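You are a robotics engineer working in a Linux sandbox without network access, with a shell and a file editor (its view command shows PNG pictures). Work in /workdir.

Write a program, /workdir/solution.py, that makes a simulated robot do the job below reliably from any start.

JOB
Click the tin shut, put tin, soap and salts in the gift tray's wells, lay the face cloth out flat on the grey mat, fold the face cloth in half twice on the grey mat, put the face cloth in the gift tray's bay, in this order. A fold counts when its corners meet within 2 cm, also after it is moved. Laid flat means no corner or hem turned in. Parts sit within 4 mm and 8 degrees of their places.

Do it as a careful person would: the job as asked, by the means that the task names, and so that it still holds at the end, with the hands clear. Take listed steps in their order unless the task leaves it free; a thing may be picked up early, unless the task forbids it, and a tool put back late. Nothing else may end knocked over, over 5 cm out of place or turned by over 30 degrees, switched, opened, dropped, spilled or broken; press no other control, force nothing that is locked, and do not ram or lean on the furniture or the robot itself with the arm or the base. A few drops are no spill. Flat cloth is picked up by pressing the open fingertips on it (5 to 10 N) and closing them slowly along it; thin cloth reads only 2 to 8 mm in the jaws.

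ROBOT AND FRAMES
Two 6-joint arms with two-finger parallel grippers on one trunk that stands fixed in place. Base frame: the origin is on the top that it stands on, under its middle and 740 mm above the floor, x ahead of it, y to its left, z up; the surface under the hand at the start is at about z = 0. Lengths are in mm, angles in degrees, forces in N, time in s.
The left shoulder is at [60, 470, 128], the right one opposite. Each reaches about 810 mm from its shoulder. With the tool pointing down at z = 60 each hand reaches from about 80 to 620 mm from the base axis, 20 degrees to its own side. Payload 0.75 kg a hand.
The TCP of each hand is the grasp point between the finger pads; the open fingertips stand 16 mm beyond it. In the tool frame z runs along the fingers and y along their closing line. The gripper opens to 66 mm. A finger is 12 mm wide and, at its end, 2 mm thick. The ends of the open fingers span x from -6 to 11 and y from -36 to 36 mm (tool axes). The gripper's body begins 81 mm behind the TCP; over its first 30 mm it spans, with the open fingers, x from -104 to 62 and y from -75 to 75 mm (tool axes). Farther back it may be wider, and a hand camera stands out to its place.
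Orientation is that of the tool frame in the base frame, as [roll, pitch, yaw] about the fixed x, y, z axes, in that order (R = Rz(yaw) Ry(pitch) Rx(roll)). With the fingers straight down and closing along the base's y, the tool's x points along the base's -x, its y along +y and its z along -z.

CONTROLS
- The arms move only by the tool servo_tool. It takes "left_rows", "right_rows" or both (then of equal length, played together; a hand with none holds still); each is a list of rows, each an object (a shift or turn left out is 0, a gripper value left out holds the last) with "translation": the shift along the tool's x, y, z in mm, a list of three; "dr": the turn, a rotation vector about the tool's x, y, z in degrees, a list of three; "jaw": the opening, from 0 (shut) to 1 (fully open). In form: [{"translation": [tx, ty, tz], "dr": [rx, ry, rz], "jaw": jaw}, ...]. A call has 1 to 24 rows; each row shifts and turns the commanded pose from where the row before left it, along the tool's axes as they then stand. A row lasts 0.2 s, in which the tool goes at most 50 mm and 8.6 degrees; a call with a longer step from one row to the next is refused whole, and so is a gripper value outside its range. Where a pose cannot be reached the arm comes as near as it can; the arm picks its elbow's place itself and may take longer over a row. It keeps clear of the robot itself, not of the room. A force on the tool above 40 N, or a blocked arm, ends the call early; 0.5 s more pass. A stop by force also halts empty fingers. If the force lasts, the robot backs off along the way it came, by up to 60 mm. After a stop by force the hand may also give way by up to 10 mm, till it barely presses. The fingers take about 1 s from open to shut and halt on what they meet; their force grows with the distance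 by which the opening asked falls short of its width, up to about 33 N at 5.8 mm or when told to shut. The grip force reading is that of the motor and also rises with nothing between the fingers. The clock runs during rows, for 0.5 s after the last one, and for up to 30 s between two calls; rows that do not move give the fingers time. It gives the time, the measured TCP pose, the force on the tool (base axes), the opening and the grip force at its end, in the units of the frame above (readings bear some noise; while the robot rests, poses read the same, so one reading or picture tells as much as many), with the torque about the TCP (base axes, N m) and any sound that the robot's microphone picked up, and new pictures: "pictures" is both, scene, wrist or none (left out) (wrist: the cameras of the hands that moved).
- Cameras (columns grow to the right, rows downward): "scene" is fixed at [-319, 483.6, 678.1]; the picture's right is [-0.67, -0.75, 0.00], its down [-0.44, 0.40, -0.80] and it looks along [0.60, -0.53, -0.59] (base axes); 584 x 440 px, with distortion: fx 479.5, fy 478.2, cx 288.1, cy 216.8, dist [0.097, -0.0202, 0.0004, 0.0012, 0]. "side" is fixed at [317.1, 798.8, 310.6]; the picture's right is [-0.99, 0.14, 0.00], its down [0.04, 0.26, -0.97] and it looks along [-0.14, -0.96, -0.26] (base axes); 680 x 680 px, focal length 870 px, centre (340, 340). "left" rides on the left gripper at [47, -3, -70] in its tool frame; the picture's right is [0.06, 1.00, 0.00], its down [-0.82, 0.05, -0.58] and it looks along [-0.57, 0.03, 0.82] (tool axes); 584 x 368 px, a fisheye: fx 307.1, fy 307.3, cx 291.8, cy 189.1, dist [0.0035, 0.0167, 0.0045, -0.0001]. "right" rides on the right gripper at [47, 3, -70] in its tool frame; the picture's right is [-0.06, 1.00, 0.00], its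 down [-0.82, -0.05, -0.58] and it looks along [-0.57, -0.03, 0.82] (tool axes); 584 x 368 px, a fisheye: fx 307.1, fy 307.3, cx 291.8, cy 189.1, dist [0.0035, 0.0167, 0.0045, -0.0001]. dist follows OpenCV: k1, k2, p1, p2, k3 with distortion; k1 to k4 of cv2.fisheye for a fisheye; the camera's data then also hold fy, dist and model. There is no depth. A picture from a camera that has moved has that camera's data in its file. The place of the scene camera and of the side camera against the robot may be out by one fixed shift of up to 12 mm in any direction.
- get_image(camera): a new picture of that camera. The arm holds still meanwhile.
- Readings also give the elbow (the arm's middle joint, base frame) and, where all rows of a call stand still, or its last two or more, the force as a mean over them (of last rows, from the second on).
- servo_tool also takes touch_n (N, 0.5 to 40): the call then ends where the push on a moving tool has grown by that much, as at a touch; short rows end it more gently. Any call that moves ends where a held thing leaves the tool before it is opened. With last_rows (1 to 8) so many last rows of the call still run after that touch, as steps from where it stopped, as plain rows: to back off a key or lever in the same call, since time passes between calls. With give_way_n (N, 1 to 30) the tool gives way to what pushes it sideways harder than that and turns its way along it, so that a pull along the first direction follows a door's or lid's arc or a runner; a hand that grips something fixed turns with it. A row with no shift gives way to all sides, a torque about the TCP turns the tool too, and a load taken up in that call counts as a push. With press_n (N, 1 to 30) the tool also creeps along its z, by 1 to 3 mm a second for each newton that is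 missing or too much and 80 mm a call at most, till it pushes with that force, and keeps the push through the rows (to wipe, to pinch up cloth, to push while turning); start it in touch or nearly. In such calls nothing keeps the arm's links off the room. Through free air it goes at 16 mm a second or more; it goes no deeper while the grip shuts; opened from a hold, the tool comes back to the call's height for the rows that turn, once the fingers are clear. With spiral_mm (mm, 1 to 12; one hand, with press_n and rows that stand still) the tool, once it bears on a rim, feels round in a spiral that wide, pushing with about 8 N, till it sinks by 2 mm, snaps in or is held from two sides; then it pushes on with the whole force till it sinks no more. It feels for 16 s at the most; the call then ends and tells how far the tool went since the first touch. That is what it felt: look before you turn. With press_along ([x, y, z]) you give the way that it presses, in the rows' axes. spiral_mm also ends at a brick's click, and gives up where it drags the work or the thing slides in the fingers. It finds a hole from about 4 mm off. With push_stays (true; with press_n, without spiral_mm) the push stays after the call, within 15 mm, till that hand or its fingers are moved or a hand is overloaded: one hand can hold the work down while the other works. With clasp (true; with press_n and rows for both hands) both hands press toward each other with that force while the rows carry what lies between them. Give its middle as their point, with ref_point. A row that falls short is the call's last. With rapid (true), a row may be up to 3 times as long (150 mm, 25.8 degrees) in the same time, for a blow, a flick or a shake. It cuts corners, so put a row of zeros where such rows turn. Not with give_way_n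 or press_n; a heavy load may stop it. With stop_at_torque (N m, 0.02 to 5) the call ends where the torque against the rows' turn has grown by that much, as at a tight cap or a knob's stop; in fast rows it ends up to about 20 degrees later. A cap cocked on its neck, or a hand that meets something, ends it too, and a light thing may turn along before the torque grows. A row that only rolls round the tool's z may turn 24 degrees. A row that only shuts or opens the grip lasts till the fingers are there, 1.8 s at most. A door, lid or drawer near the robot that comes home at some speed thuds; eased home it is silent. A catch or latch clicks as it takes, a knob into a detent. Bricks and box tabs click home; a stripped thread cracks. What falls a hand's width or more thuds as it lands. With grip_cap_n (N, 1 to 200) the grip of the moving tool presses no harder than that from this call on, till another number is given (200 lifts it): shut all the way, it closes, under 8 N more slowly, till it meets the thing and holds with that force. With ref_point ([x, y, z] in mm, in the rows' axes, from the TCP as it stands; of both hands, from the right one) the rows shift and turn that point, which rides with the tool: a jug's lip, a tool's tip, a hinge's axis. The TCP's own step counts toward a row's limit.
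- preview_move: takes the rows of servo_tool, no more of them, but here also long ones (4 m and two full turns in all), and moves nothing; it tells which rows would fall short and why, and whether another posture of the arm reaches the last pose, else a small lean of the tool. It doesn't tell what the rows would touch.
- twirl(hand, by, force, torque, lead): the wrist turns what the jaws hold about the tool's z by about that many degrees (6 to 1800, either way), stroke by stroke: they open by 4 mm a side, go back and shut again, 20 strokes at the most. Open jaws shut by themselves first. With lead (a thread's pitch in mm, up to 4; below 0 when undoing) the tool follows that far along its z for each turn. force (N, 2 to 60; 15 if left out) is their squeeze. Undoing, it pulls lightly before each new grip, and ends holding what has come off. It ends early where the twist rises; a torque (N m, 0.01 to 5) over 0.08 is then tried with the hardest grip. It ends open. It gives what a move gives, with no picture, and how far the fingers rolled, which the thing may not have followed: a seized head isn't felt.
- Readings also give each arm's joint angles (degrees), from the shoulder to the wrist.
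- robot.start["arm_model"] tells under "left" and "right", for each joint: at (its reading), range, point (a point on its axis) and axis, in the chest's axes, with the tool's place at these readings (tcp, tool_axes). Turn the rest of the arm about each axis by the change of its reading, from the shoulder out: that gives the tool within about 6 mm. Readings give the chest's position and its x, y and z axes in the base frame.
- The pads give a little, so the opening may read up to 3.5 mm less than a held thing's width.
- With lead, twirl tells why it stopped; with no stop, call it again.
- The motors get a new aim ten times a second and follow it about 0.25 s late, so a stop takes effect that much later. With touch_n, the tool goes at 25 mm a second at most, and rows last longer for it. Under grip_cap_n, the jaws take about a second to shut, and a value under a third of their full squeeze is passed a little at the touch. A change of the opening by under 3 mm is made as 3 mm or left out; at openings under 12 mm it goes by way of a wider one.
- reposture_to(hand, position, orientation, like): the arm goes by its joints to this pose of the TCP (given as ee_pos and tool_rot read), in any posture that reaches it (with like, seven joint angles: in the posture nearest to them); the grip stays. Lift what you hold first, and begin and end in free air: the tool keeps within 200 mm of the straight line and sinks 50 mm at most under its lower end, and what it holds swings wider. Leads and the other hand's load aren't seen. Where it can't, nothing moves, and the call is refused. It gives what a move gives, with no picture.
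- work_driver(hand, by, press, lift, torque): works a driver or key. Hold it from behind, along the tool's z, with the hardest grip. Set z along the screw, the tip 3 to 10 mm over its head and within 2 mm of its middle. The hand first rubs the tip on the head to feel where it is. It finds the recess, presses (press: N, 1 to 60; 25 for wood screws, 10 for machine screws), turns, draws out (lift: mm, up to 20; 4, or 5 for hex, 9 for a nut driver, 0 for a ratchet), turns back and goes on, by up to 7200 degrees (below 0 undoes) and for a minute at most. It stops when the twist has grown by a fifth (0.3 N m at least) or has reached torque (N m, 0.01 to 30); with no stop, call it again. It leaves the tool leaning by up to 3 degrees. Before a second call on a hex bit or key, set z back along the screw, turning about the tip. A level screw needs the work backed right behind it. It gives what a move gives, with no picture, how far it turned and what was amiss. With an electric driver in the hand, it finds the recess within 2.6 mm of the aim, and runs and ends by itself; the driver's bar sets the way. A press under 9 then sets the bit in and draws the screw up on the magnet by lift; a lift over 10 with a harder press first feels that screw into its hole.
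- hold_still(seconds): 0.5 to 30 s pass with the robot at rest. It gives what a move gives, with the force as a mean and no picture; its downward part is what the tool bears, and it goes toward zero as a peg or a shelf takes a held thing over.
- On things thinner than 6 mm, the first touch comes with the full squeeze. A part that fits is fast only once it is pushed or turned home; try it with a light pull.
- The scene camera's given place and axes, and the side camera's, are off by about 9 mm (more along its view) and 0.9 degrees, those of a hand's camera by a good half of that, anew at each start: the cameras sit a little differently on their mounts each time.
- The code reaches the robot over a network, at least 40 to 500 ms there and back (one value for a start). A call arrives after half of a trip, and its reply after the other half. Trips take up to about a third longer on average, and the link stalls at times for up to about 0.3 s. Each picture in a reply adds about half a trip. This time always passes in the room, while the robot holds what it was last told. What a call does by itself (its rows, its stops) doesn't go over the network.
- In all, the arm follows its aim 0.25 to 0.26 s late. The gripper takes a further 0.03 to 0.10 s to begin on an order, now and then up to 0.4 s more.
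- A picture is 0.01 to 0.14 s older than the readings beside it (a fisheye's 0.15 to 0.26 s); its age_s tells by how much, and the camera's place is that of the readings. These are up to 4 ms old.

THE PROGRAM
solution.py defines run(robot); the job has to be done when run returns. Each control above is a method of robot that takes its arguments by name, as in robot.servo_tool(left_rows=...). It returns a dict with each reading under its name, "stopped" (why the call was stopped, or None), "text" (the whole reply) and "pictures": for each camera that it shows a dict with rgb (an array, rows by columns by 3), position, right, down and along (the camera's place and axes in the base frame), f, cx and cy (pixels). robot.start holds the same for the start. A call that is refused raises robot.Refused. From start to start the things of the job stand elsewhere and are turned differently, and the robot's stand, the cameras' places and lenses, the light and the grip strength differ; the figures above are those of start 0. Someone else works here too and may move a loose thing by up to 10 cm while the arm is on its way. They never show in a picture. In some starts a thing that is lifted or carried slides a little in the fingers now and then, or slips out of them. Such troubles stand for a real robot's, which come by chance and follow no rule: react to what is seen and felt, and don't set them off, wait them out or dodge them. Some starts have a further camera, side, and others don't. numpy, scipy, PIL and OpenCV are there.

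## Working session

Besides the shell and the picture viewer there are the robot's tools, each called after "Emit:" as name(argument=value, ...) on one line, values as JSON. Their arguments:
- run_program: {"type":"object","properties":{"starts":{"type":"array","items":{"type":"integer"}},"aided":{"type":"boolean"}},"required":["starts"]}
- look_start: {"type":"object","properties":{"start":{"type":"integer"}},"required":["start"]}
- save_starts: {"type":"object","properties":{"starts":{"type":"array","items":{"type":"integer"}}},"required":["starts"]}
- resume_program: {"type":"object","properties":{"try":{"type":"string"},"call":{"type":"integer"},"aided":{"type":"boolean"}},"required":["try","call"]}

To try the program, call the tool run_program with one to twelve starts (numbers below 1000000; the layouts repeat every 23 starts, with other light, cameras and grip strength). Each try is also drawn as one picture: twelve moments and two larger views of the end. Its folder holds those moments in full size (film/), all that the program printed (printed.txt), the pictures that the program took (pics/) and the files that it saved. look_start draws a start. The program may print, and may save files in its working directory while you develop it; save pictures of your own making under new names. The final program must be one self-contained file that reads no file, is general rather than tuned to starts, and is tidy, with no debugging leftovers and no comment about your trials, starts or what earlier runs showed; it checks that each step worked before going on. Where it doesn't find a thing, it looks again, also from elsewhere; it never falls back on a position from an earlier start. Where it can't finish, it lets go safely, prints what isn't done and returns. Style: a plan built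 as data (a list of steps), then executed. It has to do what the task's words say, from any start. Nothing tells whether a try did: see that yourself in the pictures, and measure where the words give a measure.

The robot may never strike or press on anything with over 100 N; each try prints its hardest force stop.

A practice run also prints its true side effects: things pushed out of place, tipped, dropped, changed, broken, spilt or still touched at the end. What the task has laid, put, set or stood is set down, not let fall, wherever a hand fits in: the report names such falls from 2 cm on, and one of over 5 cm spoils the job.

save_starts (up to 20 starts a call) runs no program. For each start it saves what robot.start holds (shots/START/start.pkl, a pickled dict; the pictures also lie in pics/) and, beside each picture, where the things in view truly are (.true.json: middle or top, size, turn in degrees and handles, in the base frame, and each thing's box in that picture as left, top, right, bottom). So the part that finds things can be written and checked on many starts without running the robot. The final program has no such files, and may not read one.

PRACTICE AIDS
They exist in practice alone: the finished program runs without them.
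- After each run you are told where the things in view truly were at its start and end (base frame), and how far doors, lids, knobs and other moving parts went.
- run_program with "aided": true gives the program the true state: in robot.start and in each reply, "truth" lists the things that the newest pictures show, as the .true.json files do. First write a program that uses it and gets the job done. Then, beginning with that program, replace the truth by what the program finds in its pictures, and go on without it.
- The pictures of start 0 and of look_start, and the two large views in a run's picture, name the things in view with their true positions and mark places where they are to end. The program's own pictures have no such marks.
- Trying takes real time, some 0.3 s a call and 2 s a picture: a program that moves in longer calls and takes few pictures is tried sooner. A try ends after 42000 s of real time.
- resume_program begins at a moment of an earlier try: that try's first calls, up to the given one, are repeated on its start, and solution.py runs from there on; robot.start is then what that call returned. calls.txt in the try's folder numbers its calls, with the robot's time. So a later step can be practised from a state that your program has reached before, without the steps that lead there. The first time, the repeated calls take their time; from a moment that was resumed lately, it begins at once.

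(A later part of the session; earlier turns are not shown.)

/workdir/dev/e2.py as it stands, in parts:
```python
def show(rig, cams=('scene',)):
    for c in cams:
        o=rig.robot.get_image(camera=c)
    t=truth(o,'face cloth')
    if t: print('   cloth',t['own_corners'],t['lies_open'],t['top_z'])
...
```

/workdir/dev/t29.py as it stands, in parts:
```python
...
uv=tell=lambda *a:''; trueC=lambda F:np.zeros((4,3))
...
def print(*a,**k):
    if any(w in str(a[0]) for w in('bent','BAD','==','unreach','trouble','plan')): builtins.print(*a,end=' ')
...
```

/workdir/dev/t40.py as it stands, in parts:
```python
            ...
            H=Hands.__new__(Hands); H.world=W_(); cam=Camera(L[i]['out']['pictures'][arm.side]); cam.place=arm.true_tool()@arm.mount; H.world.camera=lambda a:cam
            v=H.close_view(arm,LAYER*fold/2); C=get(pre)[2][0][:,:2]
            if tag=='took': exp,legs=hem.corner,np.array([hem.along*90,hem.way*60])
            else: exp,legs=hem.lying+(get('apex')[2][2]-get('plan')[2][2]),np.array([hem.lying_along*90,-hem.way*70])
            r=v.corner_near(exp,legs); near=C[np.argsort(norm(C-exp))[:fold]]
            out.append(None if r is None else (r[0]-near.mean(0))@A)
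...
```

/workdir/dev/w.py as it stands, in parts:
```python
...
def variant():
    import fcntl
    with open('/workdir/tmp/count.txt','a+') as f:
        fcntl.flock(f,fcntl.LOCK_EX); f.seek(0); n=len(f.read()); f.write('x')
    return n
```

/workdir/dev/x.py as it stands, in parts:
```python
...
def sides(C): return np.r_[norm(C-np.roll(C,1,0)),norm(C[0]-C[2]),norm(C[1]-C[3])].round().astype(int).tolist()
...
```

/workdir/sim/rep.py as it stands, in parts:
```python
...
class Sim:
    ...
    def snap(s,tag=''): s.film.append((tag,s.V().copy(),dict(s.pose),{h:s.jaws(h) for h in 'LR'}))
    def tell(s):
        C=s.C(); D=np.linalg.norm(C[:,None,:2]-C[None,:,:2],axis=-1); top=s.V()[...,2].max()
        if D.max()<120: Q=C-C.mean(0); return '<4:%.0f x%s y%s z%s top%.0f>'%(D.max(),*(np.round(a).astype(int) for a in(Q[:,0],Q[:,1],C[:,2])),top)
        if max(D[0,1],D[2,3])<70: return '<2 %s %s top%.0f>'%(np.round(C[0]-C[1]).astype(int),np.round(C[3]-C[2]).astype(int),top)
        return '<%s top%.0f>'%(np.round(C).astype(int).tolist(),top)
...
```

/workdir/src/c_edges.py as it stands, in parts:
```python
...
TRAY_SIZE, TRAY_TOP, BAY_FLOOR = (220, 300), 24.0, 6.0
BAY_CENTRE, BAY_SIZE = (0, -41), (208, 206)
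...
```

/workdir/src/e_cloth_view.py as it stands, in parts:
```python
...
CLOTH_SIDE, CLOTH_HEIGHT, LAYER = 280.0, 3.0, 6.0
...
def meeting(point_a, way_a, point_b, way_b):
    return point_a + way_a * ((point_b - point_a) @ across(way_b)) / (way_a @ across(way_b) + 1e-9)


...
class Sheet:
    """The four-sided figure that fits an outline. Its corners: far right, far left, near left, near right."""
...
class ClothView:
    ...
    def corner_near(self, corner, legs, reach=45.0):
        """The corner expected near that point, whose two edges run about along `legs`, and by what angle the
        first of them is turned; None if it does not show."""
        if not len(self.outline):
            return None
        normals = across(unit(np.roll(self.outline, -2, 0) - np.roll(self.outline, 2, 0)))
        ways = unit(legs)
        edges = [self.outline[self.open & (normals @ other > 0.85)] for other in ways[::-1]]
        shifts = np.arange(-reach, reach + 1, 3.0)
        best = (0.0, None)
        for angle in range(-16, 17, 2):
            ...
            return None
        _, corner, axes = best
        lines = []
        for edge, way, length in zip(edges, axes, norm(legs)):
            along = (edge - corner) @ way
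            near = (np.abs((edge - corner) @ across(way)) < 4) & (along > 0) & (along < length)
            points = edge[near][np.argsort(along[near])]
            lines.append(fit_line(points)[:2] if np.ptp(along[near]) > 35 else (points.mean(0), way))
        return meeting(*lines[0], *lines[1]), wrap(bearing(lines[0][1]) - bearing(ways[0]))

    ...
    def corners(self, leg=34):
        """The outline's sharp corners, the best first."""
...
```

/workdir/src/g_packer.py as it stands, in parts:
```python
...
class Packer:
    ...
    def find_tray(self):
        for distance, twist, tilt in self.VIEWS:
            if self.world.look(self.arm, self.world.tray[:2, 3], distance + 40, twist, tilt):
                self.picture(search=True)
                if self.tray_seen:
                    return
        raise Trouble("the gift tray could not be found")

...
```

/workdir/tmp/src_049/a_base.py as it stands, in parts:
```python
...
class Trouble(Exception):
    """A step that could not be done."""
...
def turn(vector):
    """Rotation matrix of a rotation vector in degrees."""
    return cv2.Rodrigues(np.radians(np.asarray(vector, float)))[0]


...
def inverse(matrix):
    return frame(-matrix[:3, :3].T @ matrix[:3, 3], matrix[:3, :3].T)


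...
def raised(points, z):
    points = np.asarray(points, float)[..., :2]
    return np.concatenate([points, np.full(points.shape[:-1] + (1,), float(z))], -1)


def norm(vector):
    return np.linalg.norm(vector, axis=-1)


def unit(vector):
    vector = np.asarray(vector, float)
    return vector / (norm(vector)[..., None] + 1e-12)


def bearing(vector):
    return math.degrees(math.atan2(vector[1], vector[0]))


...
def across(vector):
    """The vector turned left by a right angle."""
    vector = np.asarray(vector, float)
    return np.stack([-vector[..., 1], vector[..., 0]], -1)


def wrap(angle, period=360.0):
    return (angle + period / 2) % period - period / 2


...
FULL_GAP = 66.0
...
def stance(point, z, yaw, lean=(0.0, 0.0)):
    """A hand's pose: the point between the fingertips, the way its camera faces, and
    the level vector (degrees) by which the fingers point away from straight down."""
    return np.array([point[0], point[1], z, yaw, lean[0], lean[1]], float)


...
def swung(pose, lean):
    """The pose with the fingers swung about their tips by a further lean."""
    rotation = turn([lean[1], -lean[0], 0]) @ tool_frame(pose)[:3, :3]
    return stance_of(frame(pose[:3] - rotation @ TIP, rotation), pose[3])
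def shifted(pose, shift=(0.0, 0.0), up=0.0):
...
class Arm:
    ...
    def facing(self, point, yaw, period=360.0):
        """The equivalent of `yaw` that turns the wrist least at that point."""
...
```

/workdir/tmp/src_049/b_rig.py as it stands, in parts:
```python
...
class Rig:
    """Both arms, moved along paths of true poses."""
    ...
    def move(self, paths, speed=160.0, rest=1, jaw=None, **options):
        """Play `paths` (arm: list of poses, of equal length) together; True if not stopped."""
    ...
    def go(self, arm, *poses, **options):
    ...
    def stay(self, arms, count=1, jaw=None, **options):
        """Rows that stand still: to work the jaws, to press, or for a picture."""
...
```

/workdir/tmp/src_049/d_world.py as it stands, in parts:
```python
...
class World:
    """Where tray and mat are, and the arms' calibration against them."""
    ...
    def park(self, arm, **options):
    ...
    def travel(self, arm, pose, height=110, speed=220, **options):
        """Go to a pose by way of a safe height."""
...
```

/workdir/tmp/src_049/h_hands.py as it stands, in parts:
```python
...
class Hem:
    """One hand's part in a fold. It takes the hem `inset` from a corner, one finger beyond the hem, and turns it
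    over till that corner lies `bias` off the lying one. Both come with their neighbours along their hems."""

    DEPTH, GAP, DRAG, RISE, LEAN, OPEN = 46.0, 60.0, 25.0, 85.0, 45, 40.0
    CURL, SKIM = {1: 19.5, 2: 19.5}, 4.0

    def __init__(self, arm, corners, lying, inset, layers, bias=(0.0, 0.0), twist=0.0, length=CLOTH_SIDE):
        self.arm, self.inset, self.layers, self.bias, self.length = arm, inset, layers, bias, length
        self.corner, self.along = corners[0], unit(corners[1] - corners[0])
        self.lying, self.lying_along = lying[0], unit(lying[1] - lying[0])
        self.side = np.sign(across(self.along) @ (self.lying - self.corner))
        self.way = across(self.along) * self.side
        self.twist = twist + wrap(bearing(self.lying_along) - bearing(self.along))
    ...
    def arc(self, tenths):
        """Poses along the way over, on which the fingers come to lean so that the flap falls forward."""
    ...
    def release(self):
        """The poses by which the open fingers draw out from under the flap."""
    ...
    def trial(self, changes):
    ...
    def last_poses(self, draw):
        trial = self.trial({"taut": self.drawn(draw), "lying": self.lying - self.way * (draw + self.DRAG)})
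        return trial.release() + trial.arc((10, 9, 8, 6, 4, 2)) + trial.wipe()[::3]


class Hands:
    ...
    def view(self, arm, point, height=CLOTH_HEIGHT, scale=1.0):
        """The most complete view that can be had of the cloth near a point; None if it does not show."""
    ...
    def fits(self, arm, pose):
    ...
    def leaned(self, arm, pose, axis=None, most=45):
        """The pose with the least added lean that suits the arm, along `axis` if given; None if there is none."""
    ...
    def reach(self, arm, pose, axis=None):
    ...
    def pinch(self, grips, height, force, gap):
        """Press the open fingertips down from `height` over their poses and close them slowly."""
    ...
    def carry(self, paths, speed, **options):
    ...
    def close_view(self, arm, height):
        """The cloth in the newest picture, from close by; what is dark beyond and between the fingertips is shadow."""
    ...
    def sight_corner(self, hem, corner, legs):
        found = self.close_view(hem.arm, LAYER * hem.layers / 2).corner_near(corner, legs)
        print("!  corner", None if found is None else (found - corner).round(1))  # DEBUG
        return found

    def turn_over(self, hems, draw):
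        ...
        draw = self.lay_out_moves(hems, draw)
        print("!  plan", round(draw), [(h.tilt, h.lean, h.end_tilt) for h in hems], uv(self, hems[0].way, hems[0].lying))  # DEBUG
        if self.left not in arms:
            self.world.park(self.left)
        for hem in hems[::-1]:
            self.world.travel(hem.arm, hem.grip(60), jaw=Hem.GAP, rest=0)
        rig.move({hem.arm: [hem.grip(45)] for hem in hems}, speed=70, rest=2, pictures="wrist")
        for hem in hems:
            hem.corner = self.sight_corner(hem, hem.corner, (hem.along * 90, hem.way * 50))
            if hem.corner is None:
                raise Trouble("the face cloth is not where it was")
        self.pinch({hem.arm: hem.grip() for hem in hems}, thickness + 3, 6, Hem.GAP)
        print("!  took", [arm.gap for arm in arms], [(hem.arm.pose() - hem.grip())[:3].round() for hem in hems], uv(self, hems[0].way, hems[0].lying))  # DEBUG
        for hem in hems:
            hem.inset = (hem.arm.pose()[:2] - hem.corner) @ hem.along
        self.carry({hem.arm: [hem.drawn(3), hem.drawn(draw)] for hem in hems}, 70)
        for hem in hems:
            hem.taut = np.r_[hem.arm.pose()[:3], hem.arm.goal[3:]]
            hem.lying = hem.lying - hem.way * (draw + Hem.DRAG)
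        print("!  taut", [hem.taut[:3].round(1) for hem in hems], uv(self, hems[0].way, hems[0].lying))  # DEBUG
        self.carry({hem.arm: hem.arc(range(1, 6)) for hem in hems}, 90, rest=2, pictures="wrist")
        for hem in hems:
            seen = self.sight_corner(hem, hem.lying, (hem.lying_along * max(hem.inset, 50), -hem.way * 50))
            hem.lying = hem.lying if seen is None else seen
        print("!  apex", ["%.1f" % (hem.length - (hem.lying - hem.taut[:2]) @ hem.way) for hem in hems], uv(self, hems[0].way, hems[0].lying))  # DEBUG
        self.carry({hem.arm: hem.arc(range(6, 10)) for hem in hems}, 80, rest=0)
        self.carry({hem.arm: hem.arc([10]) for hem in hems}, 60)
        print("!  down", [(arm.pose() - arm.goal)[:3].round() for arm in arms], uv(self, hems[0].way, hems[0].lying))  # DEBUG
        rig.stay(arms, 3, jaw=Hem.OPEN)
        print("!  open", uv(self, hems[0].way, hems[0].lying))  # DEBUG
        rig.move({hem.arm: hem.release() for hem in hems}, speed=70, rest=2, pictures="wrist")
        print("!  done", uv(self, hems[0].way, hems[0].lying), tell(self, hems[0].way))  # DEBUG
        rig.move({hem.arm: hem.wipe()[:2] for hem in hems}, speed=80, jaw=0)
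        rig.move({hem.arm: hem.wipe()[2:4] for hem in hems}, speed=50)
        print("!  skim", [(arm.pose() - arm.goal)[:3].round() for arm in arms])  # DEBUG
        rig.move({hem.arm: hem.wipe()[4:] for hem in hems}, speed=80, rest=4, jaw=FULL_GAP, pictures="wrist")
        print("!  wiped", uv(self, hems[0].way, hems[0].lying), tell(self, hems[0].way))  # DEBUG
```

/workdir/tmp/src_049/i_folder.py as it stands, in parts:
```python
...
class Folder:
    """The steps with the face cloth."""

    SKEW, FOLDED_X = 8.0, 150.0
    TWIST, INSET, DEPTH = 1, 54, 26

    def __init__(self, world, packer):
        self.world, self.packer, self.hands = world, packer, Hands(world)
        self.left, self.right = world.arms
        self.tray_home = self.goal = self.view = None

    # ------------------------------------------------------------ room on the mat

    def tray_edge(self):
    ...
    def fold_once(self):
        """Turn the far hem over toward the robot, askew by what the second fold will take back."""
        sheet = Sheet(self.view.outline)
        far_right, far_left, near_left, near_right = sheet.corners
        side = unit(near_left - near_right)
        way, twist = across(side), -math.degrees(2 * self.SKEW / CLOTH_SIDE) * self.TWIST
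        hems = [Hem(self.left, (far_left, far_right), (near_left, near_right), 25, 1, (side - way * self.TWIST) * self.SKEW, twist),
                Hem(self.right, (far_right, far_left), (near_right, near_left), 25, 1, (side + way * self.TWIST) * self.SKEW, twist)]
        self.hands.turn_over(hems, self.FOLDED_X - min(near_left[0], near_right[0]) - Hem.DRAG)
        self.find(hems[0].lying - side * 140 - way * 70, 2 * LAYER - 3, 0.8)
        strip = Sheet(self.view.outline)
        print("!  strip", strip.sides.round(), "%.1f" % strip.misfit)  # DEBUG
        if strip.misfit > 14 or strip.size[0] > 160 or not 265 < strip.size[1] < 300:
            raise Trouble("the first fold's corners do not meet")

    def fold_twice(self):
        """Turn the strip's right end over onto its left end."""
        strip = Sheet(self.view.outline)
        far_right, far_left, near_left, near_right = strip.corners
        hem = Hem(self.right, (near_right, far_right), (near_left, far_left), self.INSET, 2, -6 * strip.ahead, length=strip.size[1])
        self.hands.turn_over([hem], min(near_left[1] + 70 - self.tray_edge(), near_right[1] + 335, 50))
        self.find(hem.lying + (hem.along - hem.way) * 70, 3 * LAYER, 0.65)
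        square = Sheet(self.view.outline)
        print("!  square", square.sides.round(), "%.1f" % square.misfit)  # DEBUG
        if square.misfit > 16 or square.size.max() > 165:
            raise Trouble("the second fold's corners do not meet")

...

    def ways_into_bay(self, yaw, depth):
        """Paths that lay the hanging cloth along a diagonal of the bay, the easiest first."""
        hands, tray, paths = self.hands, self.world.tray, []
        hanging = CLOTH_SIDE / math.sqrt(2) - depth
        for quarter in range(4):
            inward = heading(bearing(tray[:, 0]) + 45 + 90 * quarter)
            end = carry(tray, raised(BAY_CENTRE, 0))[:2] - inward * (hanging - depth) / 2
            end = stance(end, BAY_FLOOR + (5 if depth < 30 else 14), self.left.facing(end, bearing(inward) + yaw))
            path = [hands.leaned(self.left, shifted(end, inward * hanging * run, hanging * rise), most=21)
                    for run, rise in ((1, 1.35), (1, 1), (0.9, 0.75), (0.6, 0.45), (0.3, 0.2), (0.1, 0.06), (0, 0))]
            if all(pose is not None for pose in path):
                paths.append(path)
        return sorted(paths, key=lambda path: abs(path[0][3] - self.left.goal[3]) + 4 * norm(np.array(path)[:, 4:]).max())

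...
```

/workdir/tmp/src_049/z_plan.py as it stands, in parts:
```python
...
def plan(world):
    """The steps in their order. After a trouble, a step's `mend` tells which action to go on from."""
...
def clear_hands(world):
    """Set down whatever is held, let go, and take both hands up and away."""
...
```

View /workdir/tmp/m1.png

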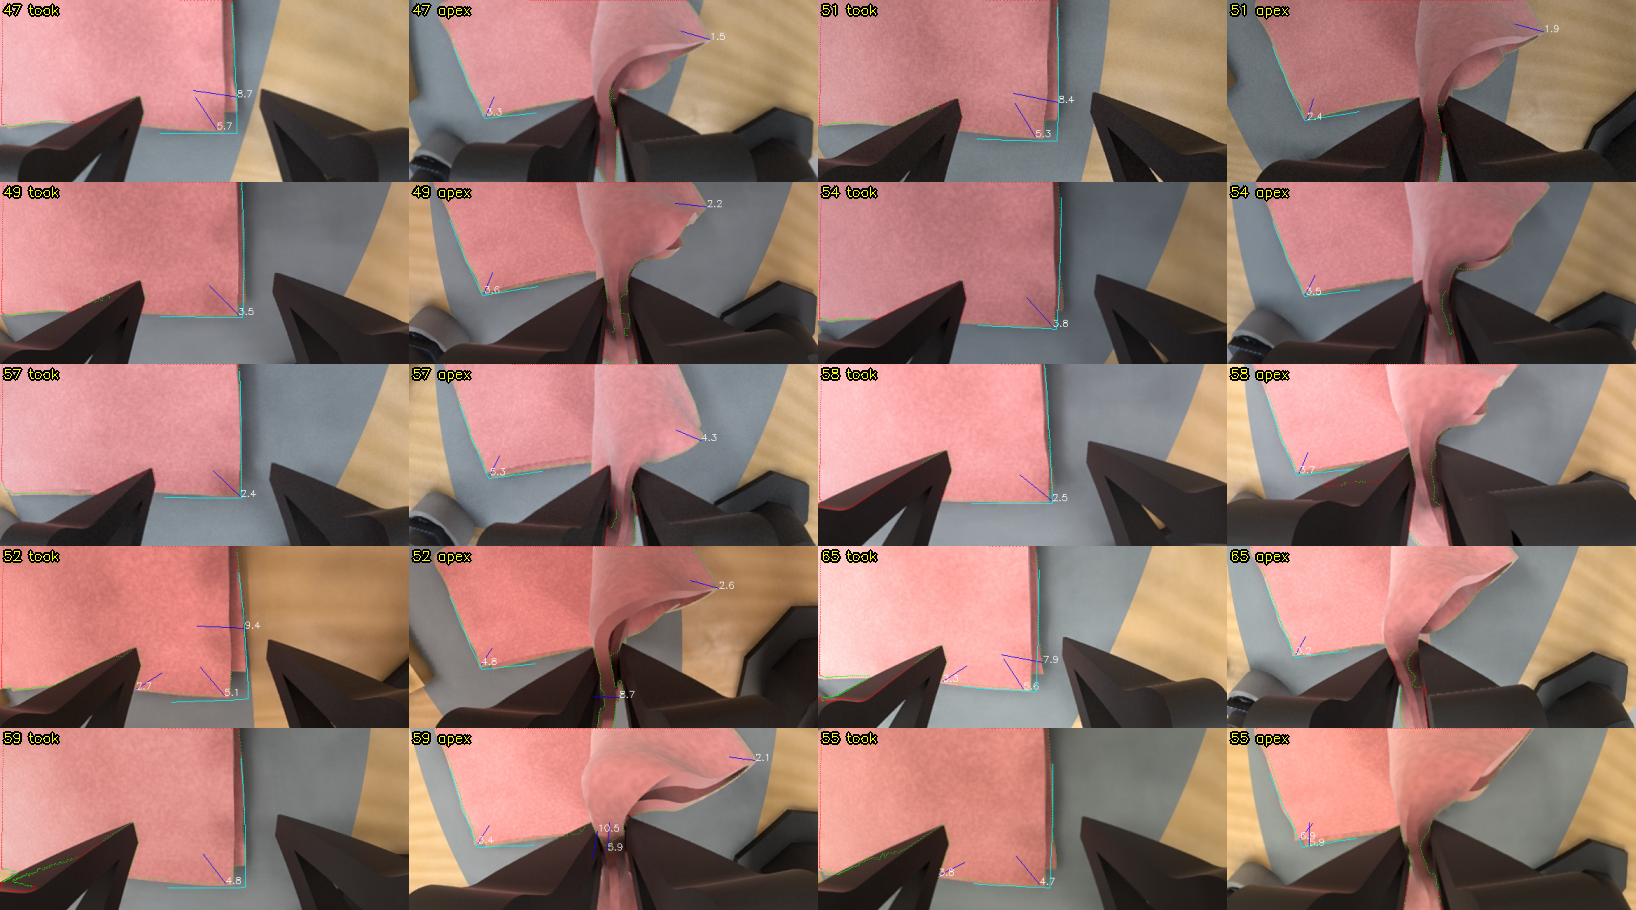

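```bash
cd /workdir; sed -i 's/v=H.close_view(arm,LAYER\*fold\/2); C=get(pre)\[2\]\[0\]\[:,:2\]/v=H.close_view(arm,(5,15)[fold-1]); Z=get(pre)[2][0]; C=Z[:,:2]/; s/near=C\[np.argsort(norm(C-exp))\[:fold\]\]/k=np.argsort(norm(C-exp))[:fold]; k=k[np.argsort(Z[k,2])]; near=C[k[-1:]]; print("low",((C[k[0]]-C[k[-1]])@A).round(),Z[k[-1],2],end=" ") if fold>1 else 0/' dev/t40.py; python3 dev/t40.py 42 2 47 51 49 54 57 58 52 65 59 55 53 | sed 's/moved[^e]*//g'; python3 dev/t40.py 42 1 47 51 49 54 57 58 52 65 59 55 53 | sed 's/.*diff//' | tr '\n' ' '
```

```text
low [-9.  9.] 15.0 47 2 r took err [ 0.7 -9.1] ang -5.2 | low [-7. -6.] 12.0 47 2 r apex err [ 2.3 -7.9] ang 2.8 | diff [1.6 1.2]
low [-8.  9.] 13.0 51 2 r took err [-7.5 -6.5] ang 0.6 | low [-4. -6.] 14.0 51 2 r apex err [ 2.  -5.7] ang 5.2 | diff [9.5 0.8]
low [-6.  4.] 13.0 49 2 r took err [-5.5  5.8] ang 0.7 | low [-5. -6.] 13.0 49 2 r apex err [-1.6  5.8] ang 3.9 | diff [ 3.9 -0. ]
low [-6.  7.] 13.0 54 2 r took err [-4.8  3.2] ang 0.6 | low [-3. -7.] 13.0 54 2 r apex err [-0.8  0.7] ang 2.5 | diff [ 4.  -2.6]
low [-2.  1.] 16.0 57 2 r took err [-4.2  0.7] ang 1.5 | low [  0. -10.] 14.0 57 2 r apex err [-1.9 -6.1] ang 3.3 | diff [ 2.3 -6.7]
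low [-4.  2.] 17.0 58 2 r took err [-3.1 -3.4] ang 2.2 | low [-1. -8.] 13.0 58 2 r apex err [-1.4 -2.1] ang 0.8 | diff [1.6 1.3]
low [-11.  16.] 13.0 52 2 r took err [-16.4  -6.5] ang 5.0 | low [-9. -9.] 16.0 52 2 r apex err [-1.1 -6.6] ang 2.3 | diff [15.3 -0.2]
low [-9.  9.] 12.0 65 2 r took err [-8.4  0.7] ang 1.5 | low [-7. -8.] 15.0 65 2 r apex err [-1.9 -1.1] ang 0.3 | diff [ 6.5 -1.9]
low [-8. 10.] 14.0 59 2 r took err [-2.8 -1.3] ang -2.6 | low [-6. -9.] 15.0 59 2 r apex err [-2.9  0.5] ang -1.6 | diff [-0.1  1.8]
low [-8.  6.] 16.0 55 2 r took err [-2.3 -3.6] ang -0.9 | low [ -5. -13.] 15.0 55 2 r apex err [-1.8 -9.8] ang 1.6 | diff [ 0.5 -6.2]
low [-5.  5.] 13.0 53 2 r took err [ 2.7 -5.5] ang -2.2 | low [ -3. -11.] 15.0 53 2 r apex err [  4.5 -11.3] ang 2.7 | diff [ 1.8 -5.8]
 [ 3.9 -1.8]  [3.4 2.1]  [ 5.8 -1.4]  [2.1 1.5]  [ 5.2 -0.2]  [2.1 0.7]  [4.  1.1]  [2.1 0.5]  [3.2 2.4]  [ 1.6 -1.2]  [4.7 1. ]  [1.5 1.3]  [ 3.8 -0.2]  [5.2 0.8]  [4.1 0.1]  [2.8 0.8]  [ 1.  -1.4]  [3.4 3.7]  [3.  0.3]  [2.7 0. ]  [ 3.2 -2.1]  [2.5 0.4] 
```

```bash
cd /workdir; python3 - <<'E'
def sub(f,a,b):
    s=open(f).read(); assert s.count(a)==1,(f,a,s.count(a)); open(f,'w').write(s.replace(a,b))
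e='src/e_cloth_view.py'
sub(e,'''        """The corner expected near that point, whose two edges run about along `legs`, and by what angle the
        first of them is turned; None if it does not show."""''','''        """The corner expected near that point, whose two edges run about along `legs`; None if it does not show."""''')
sub(e,'''        return meeting(*lines[0], *lines[1]), wrap(bearing(lines[0][1]) - bearing(ways[0]))''','''        return meeting(*lines[0], *lines[1])''')
h='src/h_hands.py'
sub(h,'''    CURL, SKIM = {1: 19.5, 2: 19.5}, 4.0''','''    CURL, EDGE, SKIM = {1: 19.5, 2: 1.0}, {1: 3.0, 2: 15.0}, 3.0''')
sub(h,'''        return trial.release() + trial.arc((10, 9, 8, 6, 4, 2)) + trial.wipe()[::3]''','''        return trial.release() + trial.arc((10, 9, 8, 6, 4, 2)) + trial.wipe()[::3] * (self.layers > 1)''')
sub(h,'''self.close_view(hem.arm, LAYER * hem.layers / 2).corner_near(corner, legs)''','''self.close_view(hem.arm, Hem.EDGE[hem.layers]).corner_near(corner, legs)''')
sub(h,'''(hem.along * 90, hem.way * 50))''','''(hem.along * 90, hem.way * 60))''')
sub(h,'''(hem.lying_along * max(hem.inset, 50), -hem.way * 50))''','''(hem.lying_along * 90, -hem.way * 70))''')
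s=open(h).read(); a=s.index('        rig.move({hem.arm: hem.wipe()[:2]')
s=s[:a]+'''
    def wipe(self, hem):
        poses = hem.wipe()
        self.rig.go(hem.arm, *poses[:2], speed=80, jaw=0)
        self.rig.go(hem.arm, *poses[2:4], speed=50)
        self.rig.go(hem.arm, poses[4], speed=80, rest=4, jaw=FULL_GAP, pictures="wrist")
        print("!  wiped", uv(self, hem.way, hem.lying), tell(self, hem.way))  # DEBUG
'''
open(h,'w').write(s)
f='src/i_folder.py'
sub(f,'''    TWIST, INSET, DEPTH = 1, 54, 26
''','''    INSET, SIDES = 52, (0, 1)
''')
sub(f,''' / CLOTH_SIDE) * self.TWIST''',''' / CLOTH_SIDE)''')
sub(f,'''(side - way * self.TWIST) * self.SKEW''','''(side - way) * self.SKEW''')
sub(f,'''(side + way * self.TWIST) * self.SKEW''','''(side + way) * self.SKEW''')
sub(f,'''2, -6 * strip.ahead, length''','''2, -6.5 * strip.ahead, length''')
sub(f,'''near_right[1] + 335, 50))
''','''near_right[1] + 335, 50))
        self.hands.wipe(hem)
''')
s=open(f).read(); a=s.index('    def ways_into_bay(')
s=s[:a]+'''    def corner_grip(self, square):
        """A pose that pinches an open edge beside the four corners, and the way from there into the cloth."""
        corner, arm = square.corners[2], self.left
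        legs = unit(square.corners[[1, 3]] - corner)
        for tilt, side, flip in product(sorted(range(-28, 29, 4), key=abs), self.SIDES, (0, 180)):
            along, inward = legs[side], legs[1 - side]
            point = corner + along * 31 + inward * 19
            pose = swung(stance(point, 0, arm.facing(point, bearing(along) + flip), along * tilt), inward * 13)
            if all(self.hands.fits(arm, shifted(pose, up=up)) for up in (0, 60)):
                return pose, inward
        raise Trouble("the folded face cloth is out of reach")

    def way_into_bay(self, grip, diagonal, middle):
        """The easiest path that lays the hanging cloth along a diagonal of the bay; `middle` is from the grip."""
        hands, tray, choices = self.hands, self.world.tray, []
        for quarter in range(4):
            spin = bearing(tray[:, 0]) + 45 + 90 * quarter - bearing(diagonal)
            turned = turn([0, 0, spin])[:2, :2]
            point = carry(tray, raised(BAY_CENTRE, 0))[:2] - turned @ middle
            end = stance(point, BAY_FLOOR + 13, self.left.facing(point, grip[3] + spin), turned @ grip[4:])
            path = [hands.leaned(self.left, shifted(end, turned @ diagonal * run, rise), most=21)
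                    for run, rise in ((165, 210), (165, 165), (150, 125), (100, 75), (50, 33), (16, 10), (0, 0))]
            if all(pose is not None for pose in path):
                choices.append((abs(end[3] - grip[3]) + 8 * norm(np.array(path)[:, 4:] - end[4:]).max(), path))
        if not choices:
            raise Trouble("the bay is out of reach")
        return min(choices, key=lambda choice: choice[0])[1]

    def pack(self):
        """Take the folded cloth by its four corners, so that they stay together, and lay it in the bay."""
        hands, arm, square = self.hands, self.left, Sheet(self.view.outline)
        self.packer.find_tray()
        corner, diagonal = square.corners[2], unit(square.middle - square.corners[2])
        grip, inward = self.corner_grip(square)
        path = self.way_into_bay(grip, diagonal, square.middle - grip[:2] - inward * 15)
        self.world.park(self.right)
        self.world.travel(arm, shifted(grip, up=60), jaw=FULL_GAP, rest=2, pictures="wrist")
        seen = hands.close_view(arm, 2.5 * LAYER).corner_near(corner, unit(square.corners[[1, 3]] - corner) * 70)
        print("!  stack", grip.round(), None if seen is None else (seen - corner).round(1), uv(self, -across(square.ahead) * -1, seen))  # DEBUG
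        if seen is None:
            raise Trouble("the folded face cloth is not where it was")
        grip = shifted(grip, seen - corner)
        hands.pinch({arm: grip}, 14, 6, FULL_GAP)
        print("!  took", arm.gap, (arm.pose() - grip)[:3].round(), tell(self))  # DEBUG
        hands.carry({arm: [hands.reach(arm, shifted(grip, diagonal * run, rise))
                           for run, rise in ((3, 45), (25, 110), (70, 180), (90, 225))]}, 90)
        print("!  hang", arm.gap, tell(self))  # DEBUG
        self.world.travel(arm, path[0], height=225, speed=120)
        hands.carry({arm: path[1:]}, 90)
        print("!  laid", arm.gap, tell(self))  # DEBUG
        hands.rig.stay([arm], 5, jaw=FULL_GAP)
        hands.rise([arm])
        self.view = hands.view(arm, carry(self.world.tray, raised(BAY_CENTRE, 0))[:2], BAY_FLOOR + 3 * LAYER, 0.65)
        print("!  bay", tell(self, unit(turn([0, 0, path[-1][3] - grip[3]])[:2, :2] @ across(square.ahead))), Sheet(self.view.outline).sides.round(), "%.1f" % Sheet(self.view.outline).misfit, (carry(inverse(self.world.tray), raised(self.view.middle, 0))[:2] - BAY_CENTRE).round())  # DEBUG
'''
s=s.replace("-across(square.ahead) * -1","across(square.ahead)")
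open(f,'w').write(s)
E
cat > dev/e19.py <<'E'

def run(robot):
    W=World(Rig(robot)); steps=plan(W); n=variant(); F=steps[6].action.__self__
    Folder.INSET=(50,56)[n//2%2]; Folder.SIDES=((0,),(1,))[n%2]
    print('! V',n,Folder.INSET,'bd'[n%2])
    for k,step in enumerate(steps):
        try:
            if k>5: snap(F,str(k))
            print('! step',step.name,'%.0f'%W.rig.reply['time_s']) if step.name[:3] in('lay','hav') else 0; step.action()
        except Trouble as e:
            print('! trouble',e)
            if 'meet' not in str(e): break
    clear_hands(W)
ECHO=0
E
cat dev/t29.py | cut -c1-250; cat dev/logwrap.py | cut -c1-200; cat dev/build.sh
```

```text
import sys; ARG=sys.argv[1:]; sys.argv=sys.argv[:1]
exec(open('/workdir/dev/dry.py').read())
uv=tell=lambda *a:''; trueC=lambda F:np.zeros((4,3))
import builtins
def print(*a,**k):
    if any(w in str(a[0]) for w in('bent','BAD','==','unreach','trouble','plan')): builtins.print(*a,end=' ')
class CV:
    def corner_near(s,c,*a): return c
Hands.close_view=lambda *a:CV()
for s in map(int,ARG):
    builtins.print(); print('==',s); F=dry(s); F.world.camera=lambda a:None; F.packer.find_tray=lambda:None; builtins.print(F.goal.round(),round(F.tray_edge()),'slid' if F.tray_home is not None else '',end=' ')
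    sizes=[(279,279),(142,286),(142,142)]
    def find(p,*a): F.view=V(p,sizes.pop(0)); builtins.print(p.round(),end=' ')
    F.find=find; F.hands.view=lambda *a:None
    try:
        y=min(max(F.goal[1] + 115, -25), F.tray_edge() - 30)
        F.spread((Corner(np.array([190.,y-135]),-15,90,0),Corner(np.array([345.,y-360]),92,90,0)))
        F.fold_once(); F.fold_twice(); F.pack()
    except Trouble as e: print('trouble',e)


import pickle as _pickle, time as _time
np.set_printoptions(suppress=True, linewidth=200, precision=1)
class _Log:
    def __init__(s, robot):
        s._r = robot; s.start = robot.start; s.Refused = robot.Refused; s.n = 0
        s.f = open('log.pkl', 'wb'); s.t0 = _time.time(); s.note(dict(name='start', kw={}, out=robot.start))
    def note(s, rec):
        _pickle.dump(rec, s.f); s.f.flush()
    def __getattr__(s, name):
        def call(**kw):
            out = getattr(s._r, name)(**kw); s.n += 1; s._last = out
            s.note(dict(name=name, kw=kw, out=out, wall=_time.time() - s.t0))
            if name != 'preview_move' and 'time_s' in out:
                line = '#%d t%.1f w%.0f' % (s.n, out['time_s'], _time.time() - s.t0)
                for h in ('left', 'right'):
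                    if h + '_rows' in kw:
                        line += ' %s %s F%s g%.1f/%.0f' % (h[0].upper(), np.array(out[h + '_ee_pos']), np.array(out[h + '_ft_force']).round(0), out[h + '_finger_gap'], out[h + '_grasp_force'])
                extra = [l for l in out['text'].split('\n') if l and not l.startswith(('time_s', 'left_', 'right_', 'chest', 'left joints', 'right joints'))]
                print(line, list(out.get('pictures') or {}) or '', ' | '.join(extra)[:260], flush=True)
            else:
                print('#%d' % s.n, name, kw.get('camera', ''), flush=True)
            return out
        return call
def truth(reply, name):
    return next((t for t in reply.get('truth', []) if t['name'] == name), None)
_run = run
def run(robot):
    import sys, traceback
    real = sys.stdout; sys.stdout = open('trace.txt', 'w', buffering=1); log = _Log(robot)
    try:
        return _run(log)
    except BaseException:
        traceback.print_exc(file=sys.stdout); raise
    finally:
        sys.stdout.close(); sys.stdout = real
        print('wall %.0f s' % (_time.time() - log.t0), '|', ' / '.join(l.strip() for l in open('trace.txt') if l.startswith('!'))[:int(globals().get("ECHO",1500))])
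#!/bin/bash
# usage: build.sh [experiment file]   (with logging wrapper)
cd /workdir
if [ -n "$1" ]; then cat src/[a-y]_*.py dev/cals.py "$@" dev/logwrap.py > solution.py; else cat src/[a-z]_*.py dev/logwrap.py > solution.py; fi
python3 -c "import ast;ast.parse(open('solution.py').read())"
```

```bash
cd /workdir && ls && wc -l src/*.py
```

```text
dev
pics
runs
shots
sim
solution.py
src
start0
tmp
   291 src/a_base.py
    86 src/b_rig.py
   225 src/c_edges.py
   249 src/d_world.py
   172 src/e_cloth_view.py
   147 src/f_parts_view.py
   366 src/g_packer.py
   265 src/h_hands.py
   233 src/i_folder.py
    56 src/z_plan.py
  2090 total
```

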